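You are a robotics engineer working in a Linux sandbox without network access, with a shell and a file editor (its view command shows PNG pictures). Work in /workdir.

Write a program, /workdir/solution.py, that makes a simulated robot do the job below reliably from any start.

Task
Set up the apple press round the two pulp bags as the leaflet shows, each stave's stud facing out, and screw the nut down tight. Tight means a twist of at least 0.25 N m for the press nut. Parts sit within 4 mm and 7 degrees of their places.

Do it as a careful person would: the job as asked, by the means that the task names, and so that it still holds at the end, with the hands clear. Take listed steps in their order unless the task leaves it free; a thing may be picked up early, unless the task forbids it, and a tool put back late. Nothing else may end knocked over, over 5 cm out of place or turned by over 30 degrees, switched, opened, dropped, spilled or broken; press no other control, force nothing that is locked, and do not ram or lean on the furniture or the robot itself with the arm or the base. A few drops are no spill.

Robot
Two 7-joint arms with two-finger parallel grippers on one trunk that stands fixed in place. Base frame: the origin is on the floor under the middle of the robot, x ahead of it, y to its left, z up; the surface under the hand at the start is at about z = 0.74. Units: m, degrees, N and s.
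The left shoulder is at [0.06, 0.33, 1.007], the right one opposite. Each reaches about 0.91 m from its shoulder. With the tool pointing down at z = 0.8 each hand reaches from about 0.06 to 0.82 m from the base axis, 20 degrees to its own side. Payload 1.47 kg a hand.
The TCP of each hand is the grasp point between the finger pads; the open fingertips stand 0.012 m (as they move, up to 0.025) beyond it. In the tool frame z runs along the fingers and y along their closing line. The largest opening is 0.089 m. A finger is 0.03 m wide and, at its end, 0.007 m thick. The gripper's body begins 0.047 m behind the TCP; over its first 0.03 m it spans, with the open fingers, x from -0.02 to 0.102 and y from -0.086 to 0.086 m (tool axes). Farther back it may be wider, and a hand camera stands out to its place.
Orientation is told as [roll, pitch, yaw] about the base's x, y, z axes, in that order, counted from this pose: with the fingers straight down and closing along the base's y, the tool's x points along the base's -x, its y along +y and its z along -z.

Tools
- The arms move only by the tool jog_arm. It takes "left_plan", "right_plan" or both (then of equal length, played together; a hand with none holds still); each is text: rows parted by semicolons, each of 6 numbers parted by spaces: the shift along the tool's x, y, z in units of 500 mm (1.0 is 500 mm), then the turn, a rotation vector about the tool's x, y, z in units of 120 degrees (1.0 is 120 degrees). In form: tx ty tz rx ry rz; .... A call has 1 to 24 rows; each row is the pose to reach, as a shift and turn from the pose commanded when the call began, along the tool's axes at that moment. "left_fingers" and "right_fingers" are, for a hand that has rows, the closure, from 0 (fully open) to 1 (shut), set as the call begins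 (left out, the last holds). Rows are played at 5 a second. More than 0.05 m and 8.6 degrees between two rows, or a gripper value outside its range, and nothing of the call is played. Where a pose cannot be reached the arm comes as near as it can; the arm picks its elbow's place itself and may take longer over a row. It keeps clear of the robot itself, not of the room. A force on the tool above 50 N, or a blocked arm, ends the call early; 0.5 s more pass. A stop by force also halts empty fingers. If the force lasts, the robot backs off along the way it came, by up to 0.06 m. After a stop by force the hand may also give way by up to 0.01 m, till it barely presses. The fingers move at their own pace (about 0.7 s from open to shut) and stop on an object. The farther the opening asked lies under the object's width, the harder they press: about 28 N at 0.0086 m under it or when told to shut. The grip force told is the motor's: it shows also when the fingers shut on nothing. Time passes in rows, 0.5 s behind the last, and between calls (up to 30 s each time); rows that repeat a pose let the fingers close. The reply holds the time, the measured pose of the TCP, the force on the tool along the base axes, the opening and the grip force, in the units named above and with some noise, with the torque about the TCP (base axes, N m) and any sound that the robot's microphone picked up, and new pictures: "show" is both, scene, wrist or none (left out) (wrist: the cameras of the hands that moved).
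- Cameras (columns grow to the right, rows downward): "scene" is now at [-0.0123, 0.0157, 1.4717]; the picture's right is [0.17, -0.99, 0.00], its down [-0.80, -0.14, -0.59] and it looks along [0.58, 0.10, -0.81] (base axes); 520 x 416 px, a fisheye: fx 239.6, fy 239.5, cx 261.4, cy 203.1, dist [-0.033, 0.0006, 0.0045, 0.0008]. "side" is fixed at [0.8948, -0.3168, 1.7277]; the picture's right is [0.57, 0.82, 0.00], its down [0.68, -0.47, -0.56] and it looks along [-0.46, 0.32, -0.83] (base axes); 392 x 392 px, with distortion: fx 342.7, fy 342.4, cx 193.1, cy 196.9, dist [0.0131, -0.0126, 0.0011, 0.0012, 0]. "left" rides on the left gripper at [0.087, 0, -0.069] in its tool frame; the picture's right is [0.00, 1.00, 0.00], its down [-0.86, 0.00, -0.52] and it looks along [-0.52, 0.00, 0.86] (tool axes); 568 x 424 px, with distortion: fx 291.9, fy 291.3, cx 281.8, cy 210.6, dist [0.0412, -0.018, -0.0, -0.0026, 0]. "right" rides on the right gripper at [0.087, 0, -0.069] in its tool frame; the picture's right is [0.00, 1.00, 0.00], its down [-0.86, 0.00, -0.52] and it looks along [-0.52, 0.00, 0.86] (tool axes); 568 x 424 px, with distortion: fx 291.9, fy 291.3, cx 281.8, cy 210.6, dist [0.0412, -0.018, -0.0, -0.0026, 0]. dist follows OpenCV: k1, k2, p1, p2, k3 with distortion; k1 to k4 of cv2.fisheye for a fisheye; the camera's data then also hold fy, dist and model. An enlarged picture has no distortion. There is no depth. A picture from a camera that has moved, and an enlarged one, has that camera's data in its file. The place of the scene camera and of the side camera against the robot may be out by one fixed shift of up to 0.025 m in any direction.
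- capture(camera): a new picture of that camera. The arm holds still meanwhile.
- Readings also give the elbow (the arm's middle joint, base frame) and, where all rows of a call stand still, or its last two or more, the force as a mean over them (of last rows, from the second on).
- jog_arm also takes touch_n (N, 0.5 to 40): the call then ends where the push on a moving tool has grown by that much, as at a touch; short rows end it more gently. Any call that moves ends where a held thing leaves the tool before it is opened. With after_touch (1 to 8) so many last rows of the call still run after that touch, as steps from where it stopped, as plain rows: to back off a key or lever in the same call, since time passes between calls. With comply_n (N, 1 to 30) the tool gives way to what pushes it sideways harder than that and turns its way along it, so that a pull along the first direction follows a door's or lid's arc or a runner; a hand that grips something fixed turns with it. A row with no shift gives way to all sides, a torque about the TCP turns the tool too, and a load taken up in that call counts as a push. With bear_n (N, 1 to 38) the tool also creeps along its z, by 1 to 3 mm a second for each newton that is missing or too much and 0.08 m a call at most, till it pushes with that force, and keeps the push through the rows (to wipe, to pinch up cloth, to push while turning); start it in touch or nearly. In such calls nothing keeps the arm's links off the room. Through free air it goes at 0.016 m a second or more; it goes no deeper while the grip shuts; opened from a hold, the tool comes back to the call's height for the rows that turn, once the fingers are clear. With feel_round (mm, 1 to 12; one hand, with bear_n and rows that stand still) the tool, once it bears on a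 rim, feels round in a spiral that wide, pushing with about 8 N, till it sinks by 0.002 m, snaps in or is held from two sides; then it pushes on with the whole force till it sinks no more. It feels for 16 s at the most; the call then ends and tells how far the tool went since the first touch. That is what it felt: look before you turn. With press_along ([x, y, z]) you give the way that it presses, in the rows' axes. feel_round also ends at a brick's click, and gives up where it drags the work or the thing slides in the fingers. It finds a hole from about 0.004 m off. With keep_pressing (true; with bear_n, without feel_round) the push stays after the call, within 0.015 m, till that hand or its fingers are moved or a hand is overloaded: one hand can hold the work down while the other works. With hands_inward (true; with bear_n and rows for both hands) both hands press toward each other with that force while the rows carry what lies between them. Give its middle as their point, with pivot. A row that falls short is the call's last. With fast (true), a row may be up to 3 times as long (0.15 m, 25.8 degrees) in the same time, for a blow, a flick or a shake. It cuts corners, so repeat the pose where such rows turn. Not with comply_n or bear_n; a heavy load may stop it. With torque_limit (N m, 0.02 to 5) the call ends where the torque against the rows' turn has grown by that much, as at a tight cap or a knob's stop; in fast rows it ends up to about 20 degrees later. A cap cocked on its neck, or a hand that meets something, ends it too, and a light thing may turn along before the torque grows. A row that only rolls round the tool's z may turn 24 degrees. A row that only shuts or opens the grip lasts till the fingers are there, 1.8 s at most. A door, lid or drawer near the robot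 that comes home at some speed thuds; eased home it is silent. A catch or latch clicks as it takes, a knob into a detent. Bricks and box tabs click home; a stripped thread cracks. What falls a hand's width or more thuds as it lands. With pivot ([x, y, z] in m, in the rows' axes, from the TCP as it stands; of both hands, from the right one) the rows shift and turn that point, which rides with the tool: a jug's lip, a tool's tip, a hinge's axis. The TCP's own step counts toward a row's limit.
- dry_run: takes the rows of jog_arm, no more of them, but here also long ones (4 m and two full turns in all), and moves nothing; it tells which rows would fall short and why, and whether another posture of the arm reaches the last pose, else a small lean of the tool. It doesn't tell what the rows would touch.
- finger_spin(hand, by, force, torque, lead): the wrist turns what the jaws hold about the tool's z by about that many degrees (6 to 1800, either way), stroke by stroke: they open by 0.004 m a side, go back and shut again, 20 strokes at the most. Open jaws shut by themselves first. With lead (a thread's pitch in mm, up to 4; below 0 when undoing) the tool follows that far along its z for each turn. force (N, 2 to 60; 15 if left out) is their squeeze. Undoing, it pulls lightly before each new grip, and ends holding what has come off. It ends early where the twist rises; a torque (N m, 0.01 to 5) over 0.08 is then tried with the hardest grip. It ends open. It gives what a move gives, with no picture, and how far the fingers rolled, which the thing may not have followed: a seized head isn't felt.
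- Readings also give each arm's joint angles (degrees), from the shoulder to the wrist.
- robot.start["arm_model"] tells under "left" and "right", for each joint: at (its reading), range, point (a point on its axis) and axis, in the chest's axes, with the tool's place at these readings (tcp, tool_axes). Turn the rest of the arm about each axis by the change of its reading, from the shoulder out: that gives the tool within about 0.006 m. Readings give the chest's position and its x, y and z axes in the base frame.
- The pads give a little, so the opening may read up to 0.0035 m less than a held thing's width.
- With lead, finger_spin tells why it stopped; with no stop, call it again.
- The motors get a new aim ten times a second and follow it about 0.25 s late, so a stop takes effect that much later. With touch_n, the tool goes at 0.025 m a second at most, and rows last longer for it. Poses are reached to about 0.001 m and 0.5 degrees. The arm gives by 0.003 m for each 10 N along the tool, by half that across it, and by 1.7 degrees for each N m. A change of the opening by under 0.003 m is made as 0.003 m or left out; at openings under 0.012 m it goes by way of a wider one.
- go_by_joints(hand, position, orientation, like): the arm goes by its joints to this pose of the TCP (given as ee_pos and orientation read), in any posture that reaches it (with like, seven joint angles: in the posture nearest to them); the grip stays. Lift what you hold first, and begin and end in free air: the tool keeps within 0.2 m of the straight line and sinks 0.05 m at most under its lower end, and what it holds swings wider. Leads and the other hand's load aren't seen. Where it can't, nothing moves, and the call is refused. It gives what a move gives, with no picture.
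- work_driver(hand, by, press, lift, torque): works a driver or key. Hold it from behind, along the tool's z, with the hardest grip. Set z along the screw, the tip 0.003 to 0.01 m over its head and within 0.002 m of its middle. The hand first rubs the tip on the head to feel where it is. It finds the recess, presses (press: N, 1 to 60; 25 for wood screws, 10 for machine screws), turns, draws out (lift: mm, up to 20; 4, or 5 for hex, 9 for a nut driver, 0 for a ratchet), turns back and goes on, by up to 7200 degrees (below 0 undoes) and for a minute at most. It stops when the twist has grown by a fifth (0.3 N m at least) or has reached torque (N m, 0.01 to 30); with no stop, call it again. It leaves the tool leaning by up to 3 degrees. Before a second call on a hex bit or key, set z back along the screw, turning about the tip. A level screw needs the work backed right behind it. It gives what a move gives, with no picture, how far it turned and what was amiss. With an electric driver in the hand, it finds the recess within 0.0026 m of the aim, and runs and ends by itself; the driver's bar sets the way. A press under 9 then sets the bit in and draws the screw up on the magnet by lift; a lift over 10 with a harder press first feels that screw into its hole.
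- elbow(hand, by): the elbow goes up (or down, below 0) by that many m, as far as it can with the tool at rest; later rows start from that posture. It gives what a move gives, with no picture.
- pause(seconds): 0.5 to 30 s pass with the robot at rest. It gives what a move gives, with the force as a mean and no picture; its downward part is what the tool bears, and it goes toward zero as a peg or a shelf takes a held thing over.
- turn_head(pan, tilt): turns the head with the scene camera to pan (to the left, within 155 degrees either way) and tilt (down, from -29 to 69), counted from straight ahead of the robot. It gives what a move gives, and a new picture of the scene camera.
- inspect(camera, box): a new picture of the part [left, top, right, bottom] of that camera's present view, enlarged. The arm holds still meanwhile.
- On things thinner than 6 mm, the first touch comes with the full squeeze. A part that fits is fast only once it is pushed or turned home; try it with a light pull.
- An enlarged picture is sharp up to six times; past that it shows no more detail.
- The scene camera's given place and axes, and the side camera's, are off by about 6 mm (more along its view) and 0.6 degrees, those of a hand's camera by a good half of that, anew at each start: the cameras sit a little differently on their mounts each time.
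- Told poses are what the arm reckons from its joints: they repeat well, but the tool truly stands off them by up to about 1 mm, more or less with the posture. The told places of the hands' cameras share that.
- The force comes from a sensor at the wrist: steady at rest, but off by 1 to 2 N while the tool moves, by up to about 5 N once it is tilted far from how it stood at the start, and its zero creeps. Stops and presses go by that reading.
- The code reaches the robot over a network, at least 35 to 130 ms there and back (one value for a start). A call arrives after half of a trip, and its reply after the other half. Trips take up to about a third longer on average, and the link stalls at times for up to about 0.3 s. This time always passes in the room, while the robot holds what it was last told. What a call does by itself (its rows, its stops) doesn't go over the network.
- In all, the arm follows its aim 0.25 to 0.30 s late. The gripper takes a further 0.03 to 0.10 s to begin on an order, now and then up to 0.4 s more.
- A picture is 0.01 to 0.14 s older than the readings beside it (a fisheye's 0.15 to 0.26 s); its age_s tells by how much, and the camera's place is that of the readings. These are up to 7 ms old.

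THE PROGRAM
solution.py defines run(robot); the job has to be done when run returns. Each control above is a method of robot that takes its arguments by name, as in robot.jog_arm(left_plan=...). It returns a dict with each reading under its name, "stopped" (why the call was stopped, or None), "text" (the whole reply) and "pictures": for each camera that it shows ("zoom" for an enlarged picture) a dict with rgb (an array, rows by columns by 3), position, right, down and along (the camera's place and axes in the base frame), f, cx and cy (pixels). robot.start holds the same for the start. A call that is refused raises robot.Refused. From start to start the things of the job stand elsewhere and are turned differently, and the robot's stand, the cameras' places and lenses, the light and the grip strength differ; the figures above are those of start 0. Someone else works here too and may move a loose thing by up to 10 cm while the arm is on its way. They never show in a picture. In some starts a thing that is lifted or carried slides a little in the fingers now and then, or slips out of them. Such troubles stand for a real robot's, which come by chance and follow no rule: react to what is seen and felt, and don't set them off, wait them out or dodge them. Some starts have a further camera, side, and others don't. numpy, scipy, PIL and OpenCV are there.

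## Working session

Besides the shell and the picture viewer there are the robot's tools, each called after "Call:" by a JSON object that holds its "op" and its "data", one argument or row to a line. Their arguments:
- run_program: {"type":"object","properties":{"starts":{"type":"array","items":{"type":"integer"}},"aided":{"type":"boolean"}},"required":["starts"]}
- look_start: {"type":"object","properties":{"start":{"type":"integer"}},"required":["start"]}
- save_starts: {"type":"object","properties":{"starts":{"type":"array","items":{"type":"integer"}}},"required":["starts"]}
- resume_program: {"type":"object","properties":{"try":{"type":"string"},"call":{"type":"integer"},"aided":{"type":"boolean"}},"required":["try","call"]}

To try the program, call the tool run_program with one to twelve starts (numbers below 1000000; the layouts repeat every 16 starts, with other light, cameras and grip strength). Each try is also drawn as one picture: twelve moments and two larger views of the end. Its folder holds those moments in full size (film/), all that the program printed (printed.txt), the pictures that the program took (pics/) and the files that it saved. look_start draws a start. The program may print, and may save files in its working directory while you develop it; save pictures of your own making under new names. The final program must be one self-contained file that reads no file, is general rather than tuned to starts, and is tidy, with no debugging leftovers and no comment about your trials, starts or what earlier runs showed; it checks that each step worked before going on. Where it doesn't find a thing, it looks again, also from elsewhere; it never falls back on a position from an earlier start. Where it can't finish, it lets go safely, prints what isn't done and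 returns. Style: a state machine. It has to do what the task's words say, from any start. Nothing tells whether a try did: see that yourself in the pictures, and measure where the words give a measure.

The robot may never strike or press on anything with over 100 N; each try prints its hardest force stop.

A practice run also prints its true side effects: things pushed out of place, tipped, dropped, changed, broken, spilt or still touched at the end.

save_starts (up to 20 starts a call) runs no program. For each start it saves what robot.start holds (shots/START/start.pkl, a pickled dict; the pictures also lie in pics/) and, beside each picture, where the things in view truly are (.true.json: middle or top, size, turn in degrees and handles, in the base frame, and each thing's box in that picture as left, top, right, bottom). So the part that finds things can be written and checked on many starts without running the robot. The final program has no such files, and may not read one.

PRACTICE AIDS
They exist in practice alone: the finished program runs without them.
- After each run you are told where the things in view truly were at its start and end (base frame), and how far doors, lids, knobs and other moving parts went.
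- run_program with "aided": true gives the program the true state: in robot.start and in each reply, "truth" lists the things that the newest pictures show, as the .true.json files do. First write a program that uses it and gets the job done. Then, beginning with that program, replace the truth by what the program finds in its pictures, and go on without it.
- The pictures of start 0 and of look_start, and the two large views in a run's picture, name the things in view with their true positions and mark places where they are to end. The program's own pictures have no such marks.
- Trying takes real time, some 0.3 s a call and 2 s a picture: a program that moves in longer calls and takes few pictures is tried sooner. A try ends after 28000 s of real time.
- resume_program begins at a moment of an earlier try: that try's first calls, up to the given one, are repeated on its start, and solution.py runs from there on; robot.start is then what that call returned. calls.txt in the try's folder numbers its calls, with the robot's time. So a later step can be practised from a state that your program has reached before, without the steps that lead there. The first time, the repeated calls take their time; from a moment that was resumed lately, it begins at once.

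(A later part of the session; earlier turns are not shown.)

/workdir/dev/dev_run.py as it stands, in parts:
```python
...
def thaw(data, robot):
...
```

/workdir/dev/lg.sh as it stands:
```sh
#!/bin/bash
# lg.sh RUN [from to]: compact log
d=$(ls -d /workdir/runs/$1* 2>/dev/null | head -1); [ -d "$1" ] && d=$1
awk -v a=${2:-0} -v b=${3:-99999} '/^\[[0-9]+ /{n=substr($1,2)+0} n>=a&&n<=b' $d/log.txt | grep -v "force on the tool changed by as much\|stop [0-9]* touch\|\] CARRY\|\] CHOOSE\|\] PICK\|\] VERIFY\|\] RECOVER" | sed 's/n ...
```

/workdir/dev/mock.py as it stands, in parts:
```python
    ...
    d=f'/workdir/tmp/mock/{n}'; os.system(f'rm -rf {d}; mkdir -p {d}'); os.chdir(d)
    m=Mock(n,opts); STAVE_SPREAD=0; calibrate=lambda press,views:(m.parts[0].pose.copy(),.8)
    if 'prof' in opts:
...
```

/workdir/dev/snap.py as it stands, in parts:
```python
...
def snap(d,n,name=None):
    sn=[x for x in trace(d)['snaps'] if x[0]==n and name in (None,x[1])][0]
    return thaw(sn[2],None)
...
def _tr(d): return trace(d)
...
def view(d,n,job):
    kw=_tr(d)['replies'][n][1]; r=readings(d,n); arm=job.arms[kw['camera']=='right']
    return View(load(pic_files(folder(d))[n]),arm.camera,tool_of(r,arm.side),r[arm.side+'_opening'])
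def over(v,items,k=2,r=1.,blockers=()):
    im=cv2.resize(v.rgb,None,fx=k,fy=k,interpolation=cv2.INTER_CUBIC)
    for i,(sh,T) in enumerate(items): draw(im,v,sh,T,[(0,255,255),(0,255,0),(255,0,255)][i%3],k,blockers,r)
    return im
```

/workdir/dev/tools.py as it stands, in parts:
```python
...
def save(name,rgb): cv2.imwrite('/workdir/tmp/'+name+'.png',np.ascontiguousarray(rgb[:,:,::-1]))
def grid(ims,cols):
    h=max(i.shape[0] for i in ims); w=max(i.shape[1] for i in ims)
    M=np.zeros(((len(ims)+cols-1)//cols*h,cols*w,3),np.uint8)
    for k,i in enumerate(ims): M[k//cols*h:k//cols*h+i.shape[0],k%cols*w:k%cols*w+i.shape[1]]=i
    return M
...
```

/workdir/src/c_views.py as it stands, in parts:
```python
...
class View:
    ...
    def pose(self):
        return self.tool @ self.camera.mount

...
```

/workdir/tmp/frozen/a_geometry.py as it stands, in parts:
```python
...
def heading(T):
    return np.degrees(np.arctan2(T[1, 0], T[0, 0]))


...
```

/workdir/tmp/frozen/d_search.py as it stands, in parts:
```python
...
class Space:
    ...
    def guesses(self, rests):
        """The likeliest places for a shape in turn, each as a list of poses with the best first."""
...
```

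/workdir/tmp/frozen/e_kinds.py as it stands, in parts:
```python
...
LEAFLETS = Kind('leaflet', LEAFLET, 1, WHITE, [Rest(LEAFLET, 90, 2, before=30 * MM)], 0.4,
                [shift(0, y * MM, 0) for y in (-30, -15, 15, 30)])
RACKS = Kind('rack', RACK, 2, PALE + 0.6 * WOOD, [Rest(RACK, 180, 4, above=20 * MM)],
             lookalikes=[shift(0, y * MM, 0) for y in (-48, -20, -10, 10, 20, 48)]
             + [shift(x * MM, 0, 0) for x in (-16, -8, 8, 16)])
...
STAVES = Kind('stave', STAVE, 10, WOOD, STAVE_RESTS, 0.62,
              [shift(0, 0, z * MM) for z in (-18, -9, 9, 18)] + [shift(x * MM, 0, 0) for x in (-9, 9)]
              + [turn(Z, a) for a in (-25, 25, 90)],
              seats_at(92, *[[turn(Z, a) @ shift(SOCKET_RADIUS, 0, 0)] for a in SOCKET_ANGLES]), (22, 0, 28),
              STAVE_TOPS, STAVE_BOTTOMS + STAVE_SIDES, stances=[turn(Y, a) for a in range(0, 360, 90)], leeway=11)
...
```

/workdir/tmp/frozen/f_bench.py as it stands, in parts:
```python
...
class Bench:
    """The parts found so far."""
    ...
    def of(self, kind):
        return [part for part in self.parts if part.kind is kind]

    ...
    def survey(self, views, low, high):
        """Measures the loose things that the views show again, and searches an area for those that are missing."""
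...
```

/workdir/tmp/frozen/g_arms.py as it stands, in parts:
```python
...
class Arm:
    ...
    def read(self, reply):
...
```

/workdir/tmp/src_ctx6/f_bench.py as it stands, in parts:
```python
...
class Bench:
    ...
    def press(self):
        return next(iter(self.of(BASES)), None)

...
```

```bash
cd /workdir && sort tmp/m17.out | uniq -c | cut -c1-120; sort tmp/m18.out | uniq -c| cut -c1-120; W=150 dev/lg.sh tmp/mock/18 | tail -22;  W=150 dev/lg.sh 030_start1 160 300 | grep -v "feel\|grip\| press\|SEAT"
```

```text
     15 CHECK_NUT: the nut is stiff before it is down
      2 LINE_UP: the stave has slid too far in the fingers
      1 MOCK 17 t 1322 cpu 412 hits 0 bad [] states {'survey': 18, 'drag': 2, 'set_down': 0, 'hand_over': 15, 'recover':
      1 Not done: nut not tight.
      2 PICK: the fingers met something on their way to the stave
     15 CHECK_NUT: the nut is stiff before it is down
      1 HAND_OVER: the stave has slid in the fingers
      1 LINE_UP: the stave has slid too far in the fingers
      1 MOCK 18 t 1316 cpu 192 hits 0 bad [] states {'survey': 16, 'drag': 1, 'set_down': 1, 'hand_over': 13, 'recover':
      1 Not done: nut not tight.
 snug 7.826 [483.43 2.39 971.66] [0. 0. 0.] [0. 0. 2.23] 29.5
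[888 t=1287,190] TIGHTEN 
 creep 131.076 [483.43 2.39 971.66] [0. 0. 0.] [0. 0. 2.29] 29.5 2.29
[889 t=1289,190] CHECK_NUT 
 nut at 203.167 [(0.78), (0.78), (0.3)]
 SETBACK the nut is stiff before it is down
[893 t=1292,190] SURVEY 
 found press:1 leafl:1 rack:2 bag:2 tray:1 bridg:1 hoop:1 washe:1 nut:1 half :2 stave:10 
[900 t=1301,191] LOOK Pick l nut at [483 2 956] tip [0 0 27] z [-0. 0. -1.] o0.067 way 2
 refit nut True q 0.82 c 0.997 n 116.0 [0. 0.2 -0.4 0. -0. -0.1]
 ease [-0. -0. 0. 0. 0. 0.] [0. 0. 0.]
 grip 58.5 [0. 0. 0.] [0. 0. 0.]
[905 t=1308,192] SCREW 
 stop 906 torque
 snug 7.826 [483.62 2.36 970.05] [0. 0. 0.] [0. 0. 2.37] 58.5
[906 t=1309,192] TIGHTEN 
 creep 27.166 [483.62 2.36 970.05] [0. 0. 0.] [0. 0. 2.43] 58.5 2.428
[907 t=1310,192] CHECK_NUT 
 nut at 202.791 [(0.83), (0.83), (0.19)]
 SETBACK the nut is stiff before it is down
[910 t=1313,192] FINISH 
END 911 1315.532 191.744
 seated stave True q 0.891 n 108.0 [0.9 0.7 0.5 0.2 0.1 0.1]
[166 t=322,59] LOOK Pick l stave at [631 308 748] tip [-22 0 -4] z [-0.2 -0.2 -0.96] o0.039 way 2
 stud False flip 0 [nan nan 0.12 0.19]
 refit stave True q 0.894 c 0.875 n 93.0 [-1.2 0.1 1.9 -0.2 0.7 -0.7]
 ease [0.5 3.2 -13.4 0.1 0.3 -0.3] [-0.4 0.2 1.3]
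 SETBACK the fingers met something on their way to the stave
[173 t=336,59] SURVEY 
[180 t=343,67] LOOK Pick l stave at [320 64 752] tip [-18 0 -4] z [0.15 0.02 -0.99] o0.039 way 2
 stud False flip 0 [nan nan 0.12 0.15]
 refit stave True q 0.91 c 0.975 n 92.0 [-1.6 -1.8 0. 0.1 0.4 -1.1]
 ease [-0.4 0. -0.1 0.1 -0.1 0.3] [0. 0. -0.5]
[187 t=362,73] HAND_OVER HandOver l stave at [321 62 873] tip [451 98 954] z [-0.83 -0.42 -0.37]
 load stave q 0.859 n 91.0 [1. 0.1 0.8 0.4 -0.4 -0.4]
 stud True flip 180 [0.77 -1.3 0.13 nan]
[190 t=374,78] HAND_OVER HandOver l stave at [432 87 950] tip [431 -283 968] z [0.33 -0.57 -0.76]
 load stave q 0.853 n 107.0 [1. -0.1 0.9 -0.6 0. 0.1]
 stud True flip 0 [0.72 -0.01 nan -0.05]
 ease [-0. -0.8 -0. 0.2 0.1 -0.1] [0.5 -0.4 0.2]
[200 t=399,79] LINE_UP Placing r stave at [437 -293 947] tip [568 -48 893] z [0.29 -0.22 -0.93] o0.02 seat 1
 load stave q 0.845 n 81.0 [-0.2 0.4 0.1 1.3 -0.1 0.2]
[206 t=409,79] INSPECT 
 load stave q 0.885 n 117.0 [0.2 -1. -2.8 -1. -0.1 0. ]
 stud True flip 0 [0.8 0.11 nan nan]
[210 t=417,80] LINE_UP Placing r stave at [437 92 947] tip [568 -47 896] z [0.29 -0.22 -0.93] o0.02 seat 1
 load stave q 0.876 n 93.0 [-0.1 0.4 0.2 -0.2 0.1 0.1]
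 seated stave True q 0.86 n 80.0 [0.4 0.4 0.3 0.4 -0.7 -0.3]
[219 t=434,82] LOOK Pick r stave at [669 -386 796] tip [0 -5 61] z [0.24 -0.26 -0.94] o0.019 way 2
 stud True flip 180 [0.73 0.05 0.05 0.08]
 refit stave True q 0.925 c 0.772 n 119.0 [-0.4 0.9 0.2 0.2 -0.1 1.5]
[222 t=440,84] LOOK Pick r stave at [674 -382 796] tip [0 5 61] z [0.25 -0.25 -0.93] o0.019 way 2
 stud True flip 0 [0.73 0.05 0.05 0.08]
 refit stave True q 0.918 c 0.771 n 119.0 [0.3 -0.1 -0. -0.1 0. -0.1]
 ease [0.3 0.2 0.1 -0. -0. -0.1] [-0.3 0.4 -0.2]
[227 t=450,84] LINE_UP Placing r stave at [675 -382 916] tip [475 -86 894] z [0.1 0.34 -0.94] o0.02 seat 4
 load stave q 0.863 n 89.0 [0.2 1. 0.7 -0.1 -0.2 -0.3]
 seated stave True q 0.792 n 108.0 [-0.1 0.8 0.1 0.5 0.2 -2.9]
[237 t=468,86] LOOK Pick r stave at [680 -289 746] tip [-20 0 -4] z [0.03 0.08 -1. ] o0.039 way 2
 stud False flip 0 [nan nan 0.21 -0. ]
 refit stave True q 0.904 c 0.842 n 101.0 [-1.5 -0.1 -0.4 -0.1 0. 2.2]
 ease [-0. -0.3 0.5 -0.1 0. -0. ] [-0.1 0.2 -0.1]
[244 t=480,98] HAND_OVER HandOver r stave at [680 -290 867] tip [444 -306 954] z [-0.45 0.78 -0.42]
 load stave q 0.878 n 91.0 [1.3 -0.2 0.1 -0.4 -0.5 0.4]
 stud True flip 0 [0.72 -0. nan -0.03]
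 ease [-0.2 0.3 -0.4 -0.1 -0.5 0.2] [-0.9 -0.6 1. ]
[254 t=509,98] LINE_UP Placing l stave at [433 -287 948] tip [475 -115 895] z [0.1 -0.35 -0.93] o0.02 seat 5
 load stave q 0.871 n 79.0 [-0.1 -0.2 0.9 -0. -0.2 -0.1]
 seated stave True q 0.867 n 80.0 [0.6 -0.4 -0.2 -0.2 0.3 0. ]
[264 t=526,99] LOOK Pick l stave at [578 188 758] tip [0 -17 -40] z [0.04 -0.02 -1. ] o0.019 way 2
 stud False flip 0 [0.16 0.14 0.14 0.15]
 refit stave True q 0.549 c 0.806 n 81.0 [-10.6 -2.4 -2.2 4. -0.1 6.7]
 ease [-0.3 0.1 -22. 0. 0.1 0. ] [-0.4 -0.4 -0.2]
 SETBACK the fingers met something on their way to the stave
[271 t=538,99] SURVEY 
[278 t=545,104] LOOK Pick l stave at [590 183 753] tip [0 -17 -4] z [0.07 -0.03 -1. ] o0.019 way 3
 refit stave False q 0.299 c 0.756 n 122.0 [-1.9 -4.7 -1.3 -0.8 -0.4 5.7]
 SETBACK the stave is not where it was
[282 t=554,104] SURVEY 
[289 t=563,108] LOOK Pick l stave at [590 169 756] tip [0 -17 -4] z [0.14 -0.01 -0.99] o0.019 way 3
 stud False flip 180 [0.14 0.15 0.16 0.15]
 refit stave True q 0.776 c 0.901 n 78.0 [-1.7 -15.9 -5.1 -3.6 0.2 0.1]
[292 t=571,109] LOOK Pick l stave at [590 174 772] tip [0 17 -4] z [0.14 0.06 -0.99] o0.019 way 3
 stud False flip 0 [0.13 0.15 0.15 0.14]
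 refit stave True q 0.82 c 0.852 n 78.0 [0.5 3.8 -3.3 1.9 -0.1 3.1]
 ease [-0.7 0.3 -2.7 -0.2 0. -0.1] [0.1 0. -0.1]
 SETBACK the fingers met something on their way to the stave
[299 t=583,109] SURVEY 
```

```bash
cd /workdir && sed -i 's/STAVE_SPREAD=0;/STAVE_SPREAD=0; NUT_DOWN=1;/' dev/mock.py && cat > tmp/t.py <<'E'
exec(open('dev/snap.py').read())
run='030_start1'; R=_tr(run)['replies']; ims=[]
for a,b in ((166,173),(264,271),(278,282),(289,292),(292,299)):
    n=[k for k in range(a,b+1) if R[k][0]=='inspect' and k>a][0]
    sn=[x for x in _tr(run)['snaps'] if x[0]>=n][0]; job=thaw(sn[2],None)
    v=view(run,n,job); part=job.plan.part if job.plan else None
    ims.append(over(v,[p.body for p in [part] if p]+[],k=1,r=.8))
    print(n,sn[1],[(t['centre'],t['tilt']) for t in R[n][2].get('truth',[]) if t['name']=='stave' and t['centre'][1]>.12], part and (part.middle*1000).round())
    for k in range(a+1,b+1):
        if R[k][2].get('stopped'): print('   ',k,R[k][2]['stopped'][:200],R[k][2]['left_contact_force'],R[k][2]['left_moment'])
save(grid(ims,3),'tmp/a.png') if False else cv2.imwrite('tmp/a.png',np.vstack([np.hstack(ims[:3]),np.hstack(ims[3:]+[ims[0]*0])])[...,::-1])
E
python3 tmp/t.py
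```

```text
169 pick [([0.631, 0.307, 0.748], 88)] [632. 307. 749.]
    171 stopped in row 5 (left hand): the force on the tool changed by as much as was asked; the commanded pose now lies on the row's line, as far along as the tool got [-0.4, 0.2, 1.3] [0.02, -0.06, 0.0]
267 pick [([0.631, 0.307, 0.748], 88)] [589. 190. 761.]
    269 stopped in row 6 (left hand): the force on the tool changed by as much as was asked; the commanded pose now lies on the row's line, as far along as the tool got [-0.4, -0.4, -0.2] [0.07, 0.01, 0.0]
281 recover [([0.631, 0.307, 0.748], 89)] [590. 183. 753.]
292 choose [([0.631, 0.307, 0.748], 89)] [590. 174. 772.]
294 pick [([0.631, 0.307, 0.748], 89)] [589. 171. 775.]
    296 stopped in row 9 (left hand): the force on the tool changed by as much as was asked; the commanded pose now lies on the row's line, as far along as the tool got [0.1, 0.0, -0.1] [0.03, 0.1, -0.01]
```

View /workdir/tmp/a.png

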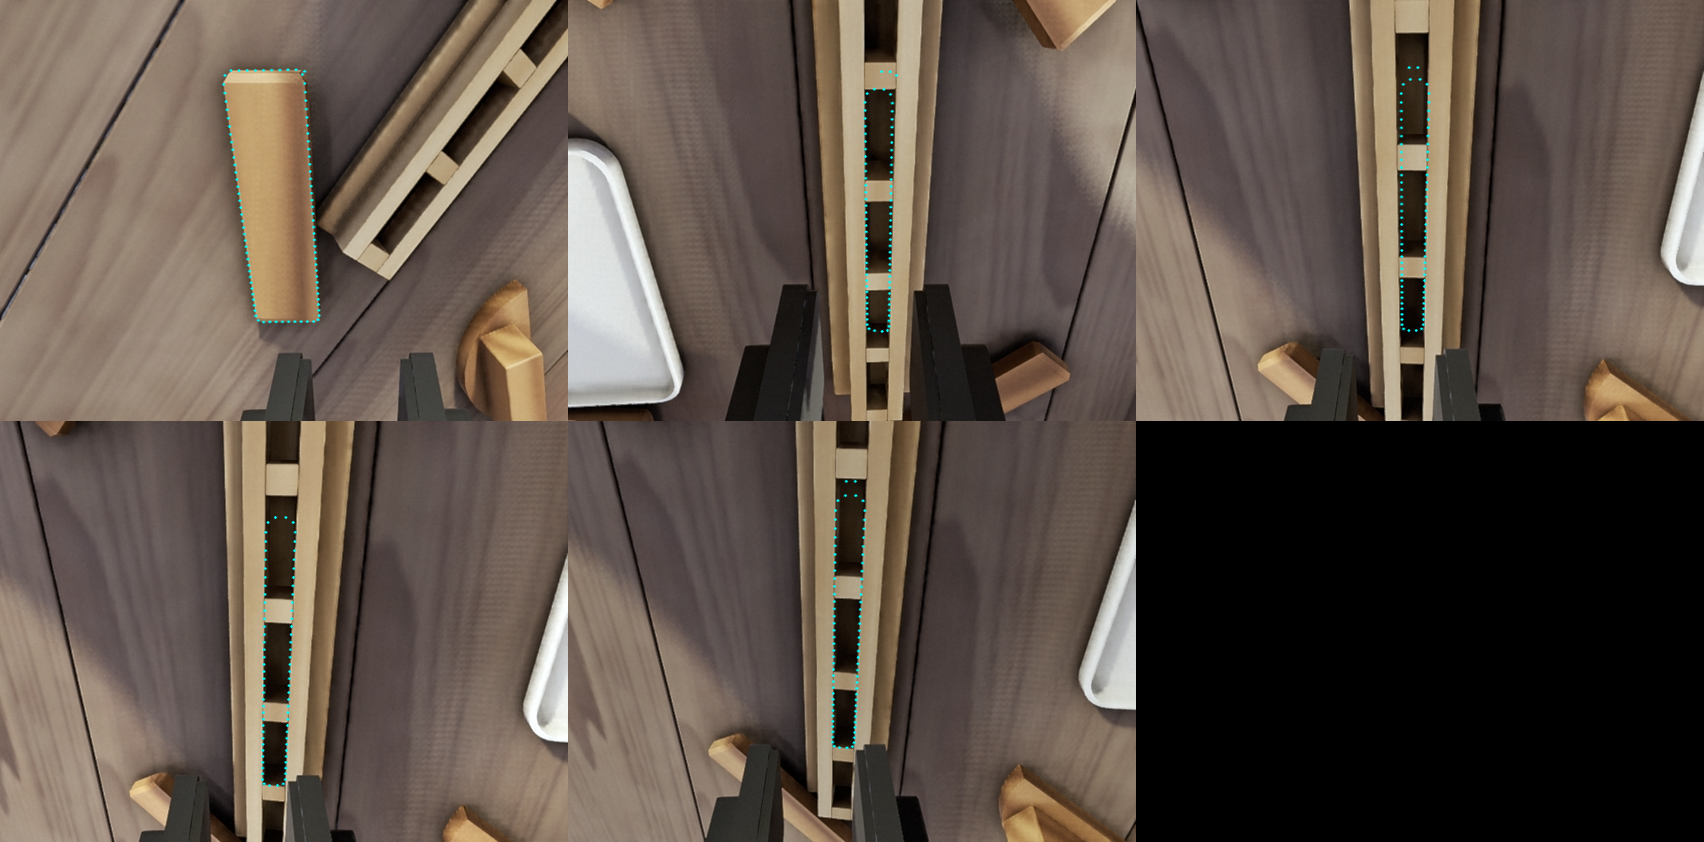

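```bash
cd /workdir && grep -H "found\|calibrate " runs/030_start*/log.txt | cut -c1-170; grep -H -m1 "found" runs/01[2-6]*/log.txt runs/029*/log.txt | cut -c1-150; ls dev; cat src/d_search.py; cat src/b_models.py
```

```text
runs/030_start1/log.txt:   calibrate 0.846 [534.49 -99.93 739.15] -0.042 [ 2.2  0.2 -6.   0.2 -0.   0. ] [ 0.3 -2.6  4.9 -0.3 -0.1  0.1]
runs/030_start1/log.txt:   found press:1 leafl:0 rack:1 bag:2 tray:1 bridg:1 hoop:1 washe:1 nut:1 half :2 stave:10 MISSING leaflet,rack
runs/030_start1/log.txt:   REFUSED go_by_joints it found no way there; nothing moved
runs/030_start1/log.txt:   found press:1 leafl:0 rack:1 bag:2 tray:1 bridg:1 hoop:1 washe:1 nut:1 half :2 stave:10 MISSING leaflet,rack
runs/030_start1/log.txt:   found press:1 leafl:0 rack:1 bag:2 tray:1 bridg:1 hoop:1 washe:1 nut:1 half :2 stave:10 MISSING leaflet,rack
runs/030_start1/log.txt:   found press:1 leafl:0 rack:1 bag:2 tray:1 bridg:1 hoop:1 washe:1 nut:1 half :2 stave:10 MISSING leaflet,rack
runs/030_start1/log.txt:   found press:1 leafl:0 rack:2 bag:2 tray:1 bridg:1 hoop:1 washe:1 nut:1 half :2 stave:10 MISSING leaflet
runs/030_start1/log.txt:   found press:1 leafl:0 rack:2 bag:2 tray:1 bridg:1 hoop:1 washe:1 nut:1 half :2 stave:10 MISSING leaflet
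runs/030_start1/log.txt:   REFUSED go_by_joints it found no way there; nothing moved
runs/030_start1/log.txt:   found press:1 leafl:0 rack:2 bag:2 tray:1 bridg:1 hoop:1 washe:1 nut:1 half :2 stave:9 MISSING leaflet,stave
runs/030_start1/log.txt:   found press:1 leafl:0 rack:2 bag:2 tray:1 bridg:1 hoop:1 washe:1 nut:1 half :2 stave:10 MISSING leaflet
runs/030_start1/log.txt:   REFUSED go_by_joints it found no way there; nothing moved
runs/030_start1/log.txt:   REFUSED go_by_joints it found no way there; nothing moved
runs/030_start1/log.txt:   REFUSED go_by_joints it found no way there; nothing moved
runs/030_start1/log.txt:   REFUSED go_by_joints it found no way there; nothing moved
runs/030_start1/log.txt:   found press:1 leafl:0 rack:2 bag:2 tray:1 bridg:1 hoop:1 washe:1 nut:1 half :2 stave:10 MISSING leaflet
runs/030_start2/log.txt:   calibrate 0.878 [484.89  -0.1  740.38] -0.046 [-0.9 -2.1  4.3  0.2 -0.1 -0.1] [-1.9 -0.1 -2.9 -0.2 -0.3 -0. ]
runs/030_start2/log.txt:   found press:1 leafl:1 rack:2 bag:2 tray:1 bridg:1 hoop:1 washe:1 nut:1 half :2 stave:10 
runs/030_start2/log.txt:   found press:1 leafl:1 rack:2 bag:2 tray:1 bridg:1 hoop:1 washe:1 nut:1 half :2 stave:10 
runs/030_start2/log.txt:   REFUSED go_by_joints it found no way there; nothing moved
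runs/030_start2/log.txt:   REFUSED go_by_joints it found no way there; nothing moved
runs/030_start2/log.txt:   REFUSED go_by_joints it found no way there; nothing moved
runs/030_start2/log.txt:   REFUSED go_by_joints it found no way there; nothing moved
runs/030_start2/log.txt:   REFUSED go_by_joints it found no way there; nothing moved
runs/030_start2/log.txt:   REFUSED go_by_joints it found no way there; nothing moved
runs/030_start2/log.txt:   REFUSED go_by_joints it found no way there; nothing moved
runs/030_start2/log.txt:   REFUSED go_by_joints it found no way there; nothing moved
runs/030_start2/log.txt:   REFUSED go_by_joints it found no way there; nothing moved
runs/030_start2/log.txt:   REFUSED go_by_joints it found no way there; nothing moved
runs/030_start2/log.txt:   REFUSED go_by_joints it found no way there; nothing moved
runs/030_start2/log.txt:   REFUSED go_by_joints it found no way there; nothing moved
runs/030_start2/log.txt:   REFUSED go_by_joints it found no way there; nothing moved
runs/030_start2/log.txt:   REFUSED go_by_joints it found no way there; nothing moved
runs/012_start0/log.txt:   found press:1 leafl:1 rack:2 bag:2 tray:1 bridg:1 hoop:1 washe:1 nut:1 half :2 stave:10 
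runs/012_start3/log.txt:   REFUSED go_by_joints it found no way there; nothing moved
runs/013_start3/log.txt:   found press:1 leafl:1 rack:2 bag:2 tray:1 bridg:1 hoop:1 washe:1 nut:1 half :2 stave:10 
runs/014_start0/log.txt:   REFUSED go_by_joints it found no way there; nothing moved
runs/014_start5/log.txt:   REFUSED go_by_joints it found no way there; nothing moved
runs/015_start0/log.txt:   found press:1 leafl:1 rack:2 bag:2 tray:1 bridg:1 hoop:1 washe:1 nut:0 half :2 stave:10 MISSING nut
runs/016_start0/log.txt:   found press:1 leafl:1 rack:2 bag:2 tray:1 bridg:1 hoop:1 washe:1 nut:1 half :2 stave:10 
runs/029_start1/log.txt:   found press:1 leafl:0 rack:2 bag:2 tray:1 bridg:1 hoop:1 washe:1 nut:1 half :2 stave:10 MISSING leaflet
runs/029_start2/log.txt:   found press:1 leafl:1 rack:2 bag:2 tray:1 bridg:1 hoop:1 washe:1 nut:1 half :2 stave:10 
basic.py
build.py
calls.py
dev_run.py
ed.py
kin0.py
lg.sh
lib.py
mock.py
mocks.sh
mont.py
pics.py
snap.py
times.py
tools.py


# ---------------------------------------------------------------- finding things by their colours

WOOD, PALE, RED, WHITE, GREY = np.eye(5, dtype=np.float32)
CELL = 4 * MM


def tones(rgb):
    """Redness, yellowness and lightness on a log scale."""
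    red, green, blue = np.moveaxis(np.log(np.maximum(rgb, 0) + 6), -1, 0)
    return np.stack([red - green, green - blue, (red + green + blue) / 3], -1)


def table_tone(views):
    """The commonest colour on the bench as these views show it."""
    spots = np.mgrid[0.3:0.7:0.01, -0.55:0.55:0.01, TABLE:TABLE + 0.5].reshape(3, -1).T
    found = np.vstack([tones(sample(v.smooth, v.project(spots[v.shows(spots)])[0][None])[0]) for v in views])
    tone = np.median(found, 0)
    for within in (0.12, 0.08):
        tone = np.median(found[np.linalg.norm((found - tone)[:, :2], axis=1) < within], 0)
    return tone.astype(np.float32)


def silhouette(view, solids, T, grow):
    mask = np.zeros(view.size[::-1], np.uint8)
    for piece in solids.pieces:
        corners, depth = view.project(place(T, piece))
        if (depth > 0.01).any():
            cv2.fillConvexPoly(mask, cv2.convexHull(corners[depth > 0.01].round().astype(np.int32)), 1)
    return cv2.dilate(mask, np.ones((2 * grow + 1,) * 2)) > 0


@functools.lru_cache(20)
def colours(view):
    """How much each pixel looks like each colour."""
    def ramp(x, start, end):
        return np.clip((x - start) / (end - start), 0, 1)
    red, yellow, light = np.moveaxis(tones(view.smooth) - view.camera.table_tone, -1, 0)
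    wood = ramp(yellow, 0.06, 0.16) * ramp(red - 0.45 * yellow, -0.16, -0.09) * ramp(red - yellow, 0.2, 0.05)
    pale = ramp(light, 0.15, 0.45) * ramp(red, 0.0, -0.07) * ramp(yellow, -0.12, -0.04)
    white = ramp(light, 0.1, 0.35) * ramp(yellow, -0.02, -0.09)
    grey = ramp(red + yellow, -0.08, -0.22) * ramp(light, 0.2, 0.0)
    return np.dstack([wood, pale, ramp(red - yellow, 0.15, 0.4), white, grey])


def unexplained(view, colour, known):
    """A colour's share in each pixel and that pixel's weight, leaving out the fingers and known parts.

    Grey counts in thin lines only.
    """
    maps = colours(view)
    share, weight = maps @ colour, np.float32(~silhouette(view, fingers(whole_mm(view.opening)), view.tool, 4))
    if colour is GREY:
        share = cv2.morphologyEx(share, cv2.MORPH_TOPHAT, np.ones((int(view.f / 12),) * 2))
    for part in known:
        mask = silhouette(view, *part.body, 1)
        weight[mask] *= np.clip(1 - maps[mask] @ (part.kind.colour > 0), 0, 1)
    return np.dstack([share * weight, weight])


def coverage(shape, T, colour, views, blockers):
    """The share of a shape that has its colour, just inside its edges."""
    points = place(T, shape.points - 2 * MM * unit(shape.normals + shape.others))
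    pixels = [view.project(points[view.shows(points, 3, blockers)])[0].round().astype(int) for view in views]
    found = np.concatenate([colours(view)[at[:, 1], at[:, 0]] @ colour for view, at in zip(views, pixels)])
    return found.sum() / (len(found) + 1)


class Rest:
    """A way for a shape to lie over the origin, and the turns to try it in.

    The part of the shape that tells it best lies higher than `above` and at an x under `before`.
    """

    def __init__(self, shape, span, step, tipped=np.eye(4), height=0.0, above=0.0, before=1.0):
        middle, lowest = place(tipped, shape.middle), place(tipped, shape.corners)[:, 2].min()
        self.shape, self.pose = shape, shift(-middle[0], -middle[1], height - lowest) @ tipped
        self.yaws, self.above, self.before = np.arange(0, span, step) - span // 2, above, before

    def probes(self):
        """Some points inside the shape, and some a little outside that it seldom covers from above."""
        points = self.shape.scatter(20000, 8 * MM)
        points = points[(place(self.pose, points)[:, 2] > self.above) & (points[:, 0] < self.before)]
        distance = self.shape.distance(points)
        inside, outside = points[distance < -0.5 * MM], points[(distance > 3 * MM) & (distance < 8 * MM)][:600]
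        eyes = place(inverse(self.pose), level(circle(0.25, 8, 22), 0.45))
        covered = np.mean([self.shape.hides(eye, 2 * outside - eye) for eye in eyes], 0)
        return place(self.pose, inside[:48]), place(self.pose, outside[covered < 0.55][:64])


class Space:
    """A grid over a part of the bench that tells in what share of the views each cell has a colour."""

    def __init__(self, views, low, high, colour, known):
        self.low = np.array([*low, TABLE])
        self.size = np.ceil(np.subtract(high, low) / CELL).astype(int)
        self.maps = [(view, unexplained(view, colour, known)) for view in views]
        self.layers = {}

    def layer(self, k):
        if k not in self.layers:
            grid = np.array([[0, CELL, self.low[0]], [CELL, 0, self.low[1]], [0, 0, TABLE + k * CELL], [0, 0, 1]])
            total = sum(cv2.warpPerspective(maps, view.lens @ inverse(view.pose)[:3] @ grid, self.size[::-1].tolist(),
                                            flags=cv2.INTER_LINEAR | cv2.WARP_INVERSE_MAP) for view, maps in self.maps)
            self.layers[k] = total[..., 0] / (total[..., 1] + 0.5)
        return self.layers[k]

    def likeness(self, inside, outside):
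        """For each place on the bench, how full of the colour the inside probes are and how free the others."""
        edge = int(abs(np.vstack([inside, outside])).max() / CELL) + 2
        shares = np.zeros((2, *self.size + 2 * edge), np.float32)
        for share, points in zip(shares, (inside, outside)):
            for i, j, k in np.round(points / CELL).astype(int):
                share[edge - i:, edge - j:][:self.size[0], :self.size[1]] += self.layer(k)
            share /= len(points)
        return (shares[0] ** 2 * (1 - shares[1]))[edge:-edge, edge:-edge]

    def guesses(self, rests):
        """The likeliest places for a shape in turn, each as a list of poses with the best first."""
        stances = [turn(Z, yaw) @ rest.pose for rest in rests for yaw in rest.yaws]
        maps = np.array([self.likeness(*(turned(points, yaw) for points in rest.probes))
                         for rest in rests for yaw in rest.yaws])
        best = maps.max(0)
        peaks = np.argwhere((best == ndimage.maximum_filter(best, 5)) & (best > 0.05))
        for peak in sorted(peaks, key=lambda peak: -best[tuple(peak)]):
            corner = np.maximum(peak - 2, 0)
            near = maps[:, corner[0]:peak[0] + 3, corner[1]:peak[1] + 3]
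            poses = []
            for k in np.argsort(-near.max((1, 2)))[:12]:
                cell = corner + np.unravel_index(near[k].argmax(), near[k].shape)
                poses.append(shift(self.low + [*cell * CELL, 0]) @ stances[k])
            yield poses


def best_views(views, point, count):
    """The views that show a point largest and nearest to their middle."""
    def merit(view):
        x = place(inverse(view.pose), point)
        return view.f * x[2] / (x @ x)
    return sorted((view for view in views if view.shows(point[None])[0]), key=merit, reverse=True)[:count]


def turned(points, degrees):
    """Points turned about the z axis."""
    n = points.shape[1]
    return points @ turn(Z, degrees)[:n, :n].T


def segment(flat, depth, half_chord, corners=11):
    """Outline of the piece of a disc that lies beyond x = flat."""
    radius = (half_chord ** 2 + depth ** 2) / (2 * depth)
    a = np.linspace(-1, 1, corners) * np.arcsin(half_chord / radius)
    return radius * np.column_stack([np.cos(a), np.sin(a)]) + [flat + depth - radius, 0]


def rounded(x, y, radius):
    """Outline of a rectangle with round corners."""
    quarter = circle(radius, 12)[:4] + [x - radius, y - radius]
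    return np.vstack([quarter, quarter[::-1] * [-1, 1], -quarter, quarter[::-1] * [1, -1]])


def joined(*lists):
    return [item for items in lists for item in items]


def plain(*pieces, also=(), step=4.0):
    """A shape that shows all the edges of its pieces."""
    return Shape(pieces, joined(*map(hull_edges, pieces), also), step)


# The press stands on the table with its spout towards -x. The other parts have z up as they are
# to sit on it, and the spindle as their z axis; a stave has its stud towards x and z.
SOCKET_ANGLES = 18 + 36 * np.arange(10)
SOCKET_RADIUS, SOCKET_MOUTH, PRESS_FLOOR, SPINDLE_TOP = 62 * MM, 52 * MM, 36 * MM, 208 * MM
STAVE_HALF, STUD = 56 * MM, np.array([8, 0, 26]) * MM


def press_shape():
    corner = 1 / np.cos(np.radians(18))
    edges = joined(
        *[rim_edges(turned(rectangle(56.7, 67.4, -15.3, 15.3), a), 52, hole=True) for a in SOCKET_ANGLES],
        rim_edges(circle(71.2 * corner, 10), 52), rim_edges(circle(53.3 * corner, 10), 52, hole=True),
        rim_edges(circle(102.3, 48), 54), rim_edges(circle(98.1, 48), 54, hole=True),
        list(rim_edges(rectangle(-48, 48, -6, 6), 44))[::2], rim_edges(circle(4.1, 12), 208))
    spindle = np.vstack([prism(circle(7, 12), 30, 203), level(circle(4.1, 12), 208)])
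    feet = [prism(circle(12, 6) + spot, 0, 30) for spot in rectangle(-57, 57, -57, 57)]
    return Shape([spindle, prism(circle(102, 24), 29, 36), box(-127, -100, -15, 15, 30, 47), *feet,
                  *ring(99, 102.3, 36, 54, 24), *ring(53.3 * corner, 71.2 * corner, 36, 52, 10)], edges)


def stave_shape():
    board = np.vstack([box(-5, 5, -15, 15, -53, 53), box(-3.5, 3.5, -13.5, 13.5, -56, 56)])
    stud = prism(circle(3.5, 8), 5, 11)[:, [2, 0, 1]] + [0, 0, 26]
    return Shape([board, stud], hull_edges(board), 3), Solids([board])


def hoop_shape():
    ears = [box(-9, 9, 73, 100.5, 2, 13), box(-9, 9, -100.5, -73, 2, 13)]
    edges = joined(rim_edges(circle(73.6, 96), 15.1), rim_edges(circle(70, 96), 15.1, hole=True),
                   [(a, b, -n, -m) for a, b, n, m in rim_edges(circle(73.6, 96), 0, hole=True)],
                   [(a, b, -n, -m) for a, b, n, m in rim_edges(circle(70.6, 96), 0)], *map(hull_edges, ears))
    return Shape(ring(70.6, 73.6, 0, 15.1, 24) + ears, edges)


def tray_shape():
    outer, inner = rounded(83, 70, 16), rounded(79, 66, 12)
    wall = [prism(np.array([inner[k - 1], outer[k - 1], outer[k], inner[k]]), 0, 13.5) for k in range(16)]
    return Shape([prism(outer, 0, 4), *wall], rim_edges(rounded(81, 68, 16), 13.5))


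def leaflet_shape():
    """A sheet that leans back on its stand."""
    sheet = np.array([(0, -211, 4), (0, 211, 4), (152, 211, 275), (152, -211, 275)])
    edges = [(a, b, unit([-271, 0, 152]), unit((a + b) / 2 - sheet.mean(0)))
             for a, b in zip(sheet, np.roll(sheet, -1, 0))]
    return Shape([np.vstack([sheet, level(rectangle(0, 190, -211, 211), 0)])], edges, 8)


PRESS, (STAVE, BOARD), HOOP, TRAY = press_shape(), stave_shape(), hoop_shape(), tray_shape()
SPOUT = plain(box(-126, -112, -12, 12, 32, 44))
BAG = plain(np.vstack([prism(segment(11, 37, 46.5), 0, 80), level(segment(11, 39, 49.5), 40)]))
PLATE = plain(prism(segment(9, 45, 53.2), 0, 12), box(19, 41, -34, 34, 12, 42), step=3)
BRIDGE = plain(box(-20, 20, -50, 50, 0, 24), also=rim_edges(circle(8, 16), 24, hole=True), step=3)
WASHER = plain(prism(circle(18, 32), 0, 10), also=rim_edges(circle(7.6, 16), 10, hole=True))
NUT = plain(prism(circle(15, 24), 0, 20.5), box(-5, 5, 13, 29, 5, 25), box(-5, 5, -29, -13, 5, 25),
            also=rim_edges(circle(7.4, 16), 20.5, hole=True), step=3)
RACK = plain(box(-14, 14, -125, 125, 8, 28), box(-24, 24, -125, 125, 0, 8), also=joined(
    *[rim_edges(rectangle(-5.5, 5.5, y - 19, y + 19), 28, hole=True) for y in range(-96, 97, 48)]))
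LEAFLET = leaflet_shape()


# ---------------------------------------------------------------- the gripper, in the tool frame

FULL_OPENING = 88.9 * MM


def fingertip(opening):
    """How far the fingertips stand beyond the TCP; the fingers swing on links."""
    return np.sqrt((55 * MM) ** 2 - (opening / 2 - 9 * MM) ** 2) - 30 * MM


def finger_pieces(millimetres):
    y, tip = millimetres / 2, fingertip(millimetres * MM) / MM
    bend = [np.interp(millimetres, (0, 17, 41, 89), at) for at in ((54, 62, 71, 87), (-39, -41, -46, -66))]
    links = np.array([(y + 14, tip - 40), bend, (50, bend[1] - 20), (12, -50), (y + 2, tip - 39)])
    one = [box(-15, 15, y, y + 6.7, tip - 39, tip), box(-9, 9, y + 6, y + 14, tip - 45, tip - 9),
           prism(links, -9, 9)[:, [2, 0, 1]]]
    return one + [piece * [1, -1, 1] for piece in one]


@functools.cache
def fingers(millimetres):
    return Solids(finger_pieces(millimetres))


@functools.cache
def gripper(millimetres):
    body = np.vstack([box(-20, 24, -52, 52, -60, -47), box(-37, 37, -45, 45, -150, -140)])
    camera = np.vstack([box(75, 110, -13, 13, -100, -65), box(30, 40, -6, 6, -128, -115)])
    return Solids(finger_pieces(millimetres) + [body, camera, box(-55, -25, -17, 17, -120, -80),
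                                                prism(circle(52, 8), -290, -150)])


def whole_mm(length):
    return int(round(length / MM))


def fingertip_shape():
    """The open fingertips' outline as the hand's own camera sees it."""
    ends = [((-15.1, 44.9, -22), (-15.1, 44.9, 7)), ((-11, 44.9, 11), (11, 44.9, 11)),
            ((15.3, 47.4, 10.2), (15.3, 51.1, 10.2)), ((15.3, 52.15, -2), (15.3, 52.15, 7.2))]
    edges = [(*np.multiply(pair, [1, side, 1]), X, Z) for pair in ends for side in (1, -1)]
    return Shape(finger_pieces(89), edges, 2.5)


FINGERTIPS = fingertip_shape()
```

```bash
cd /workdir && cat > tmp/t.py <<'E'
exec(open('dev/snap.py').read())
run='030_start1'; tr=_tr(run); R=tr['replies']
sn=[x for x in tr['snaps'] if x[1]=='choose'][0]; job=thaw(sn[2],None); n0=[x[0] for x in tr['snaps'] if x[1]=='calibrate'][0]
wide=[view(run,n,job) for n in range(n0+1,sn[0]+1) if R[n][0]=='capture']
print(len(wide),[ (p.kind.name,(p.middle*1000).round()) for p in job.bench.of(RACKS)+job.bench.of(STAVES)])
b=Bench(); b.press.pose=job.bench.press.pose; mid=b.press.pose[:3,3]+.03*X
_f=Bench.fit
def fit(self,kind,guesses,*a,**k):
    f=_f(self,kind,guesses,*a,**k)
    if kind in(RACKS,LEAFLETS): print(kind.name,(guesses[0][:2,3]*1000).round(),round(heading(guesses[0])),'->',(f.pose[:2,3]*1000).round(),round(heading(f.pose)),'q %.2f c %.2f n %d'%(f.quality,f.cover,f.count))
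    return f
Bench.fit=fit
b.survey(wide,mid[:2]-[.38,.7],mid[:2]+[.38,.7])
print([(p.middle*1000,heading(p.pose)) for p in snap(run,352).bench.of(RACKS)])
ims=[over(v,[p.body for p in b.of(RACKS)],k=1,r=.7) for v in wide]
ims+= [ims[0]*0]*(12-len(ims))
cv2.imwrite('tmp/a.png',cv2.resize(np.vstack([np.hstack(ims[i:i+4]) for i in(0,4,8)]),None,fx=.8,fy=.8,interpolation=cv2.INTER_AREA)[...,::-1])
E
python3 tmp/t.py
```

```text
12 [('rack', array([ 589., -381.,  754.])), ('stave', array([631., 308., 748.])), ('stave', array([ 456., -481.,  747.])), ('stave', array([402.,  34., 746.])), ('stave', array([ 669., -386.,  796.])), ('stave', array([320.,  64., 752.])), ('stave', array([ 598., -524.,  747.])), ('stave', array([ 680., -289.,  746.])), ('stave', array([570., 185., 755.])), ('stave', array([671., 149., 745.])), ('stave', array([ 656., -463.,  748.]))]
leaflet [ 844. -227.] 27 -> [ 844. -227.] 27 q 0.21 c 0.34 n 297
leaflet [ 832. -363.] 27 -> [ 853. -402.] 28 q 0.27 c 0.34 n 74
leaflet [ 838. -372.] 25 -> [ 853. -402.] 28 q 0.27 c 0.34 n 74
rack [ 600. -408.] -2 -> [ 593. -413.] 6 q 0.30 c 0.63 n 2054
rack [ 592. -380.] -2 -> [ 589. -401.] 0 q 0.67 c 0.77 n 2346
rack [ 600. -364.] -2 -> [ 598. -364.] 5 q 0.31 c 0.54 n 2394
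rack [332.  28.] -6 -> [332.  27.] -5 q 0.21 c 0.48 n 2555
rack [384.  52.] -46 -> [377.  53.] -42 q 0.19 c 0.58 n 2633
leaflet [ 844. -227.] 27 -> [ 840. -217.] 21 q 0.24 c 0.37 n 294
leaflet [ 832. -363.] 27 -> [ 853. -402.] 28 q 0.27 c 0.34 n 74
leaflet [ 838. -372.] 25 -> [ 856. -397.] 25 q 0.28 c 0.35 n 73
leaflet [ 766. -210.] 1 -> [ 768. -195.] -5 q 0.18 c 0.29 n 187
leaflet [ 770. -242.] 1 -> [ 770. -242.] 1 q 0.20 c 0.26 n 184
leaflet [ 766. -222.] -1 -> [ 774. -212.] -3 q 0.20 c 0.26 n 185
leaflet [ 838. -232.] 7 -> [ 854. -265.] 23 q 0.17 c 0.42 n 263
leaflet [ 828. -154.] 21 -> [ 837. -182.] 21 q 0.22 c 0.39 n 187
leaflet [ 770. -196.] 5 -> [ 769. -198.] 1 q 0.21 c 0.28 n 190
rack [592. 184.] 2 -> [590. 181.] 0 q 0.88 c 0.45 n 2199
rack [ 672. -628.] -2 -> [ 674. -626.] 0 q 0.22 c 0.37 n 1515
rack [ 672. -652.] -2 -> [ 674. -649.] -1 q 0.17 c 0.35 n 1223
rack [ 672. -608.] -2 -> [ 674. -606.] 0 q 0.22 c 0.38 n 1571
rack [ 668. -672.] 6 -> [ 674. -663.] 1 q 0.15 c 0.34 n 1171
rack [ 824. -604.] -70 -> [ 824. -612.] -89 q 0.09 c 0.41 n 756
leaflet [ 844. -227.] 27 -> [ 846. -202.] 17 q 0.18 c 0.45 n 269
leaflet [ 832. -363.] 27 -> [ 869. -394.] 39 q 0.27 c 0.31 n 84
leaflet [ 838. -372.] 25 -> [ 844. -390.] 35 q 0.26 c 0.33 n 82
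leaflet [ 766. -210.] 1 -> [ 768. -195.] -5 q 0.18 c 0.29 n 187
leaflet [ 770. -242.] 1 -> [ 767. -240.] 4 q 0.24 c 0.23 n 187
leaflet [ 766. -222.] -1 -> [ 774. -212.] -3 q 0.20 c 0.26 n 185
leaflet [ 838. -232.] 7 -> [ 854. -265.] 23 q 0.17 c 0.42 n 263
leaflet [ 828. -154.] 21 -> [ 837. -182.] 21 q 0.22 c 0.39 n 187
leaflet [ 770. -196.] 5 -> [ 788. -142.] -24 q 0.26 c 0.32 n 177
leaflet [ 813. -245.] 15 -> [ 826. -251.] 21 q 0.23 c 0.30 n 185
leaflet [ 852. -415.] 27 -> [ 844. -403.] 0 q 0.42 c 0.31 n 204
leaflet [ 829. -281.] 15 -> [ 822. -284.] 19 q 0.27 c 0.35 n 85
leaflet [ 852. -170.] 21 -> [ 848. -160.] 13 q 0.20 c 0.46 n 247
leaflet [ 837. -297.] 15 -> [ 836. -300.] 17 q 0.24 c 0.37 n 81
leaflet [ 786. -132.] -25 -> [ 770. -150.] -15 q 0.30 c 0.31 n 188
   found press:1 leafl:0 rack:2 bag:2 tray:0 bridg:1 hoop:1 washe:1 nut:1 half :2 stave:10 MISSING leaflet,tray
[(array([ 589.2 , -380.89,  754.17]), np.float64(-0.1042278720091719)), (array([592.51, 179.86, 754.52]), np.float64(-0.6315170255191758))]
```

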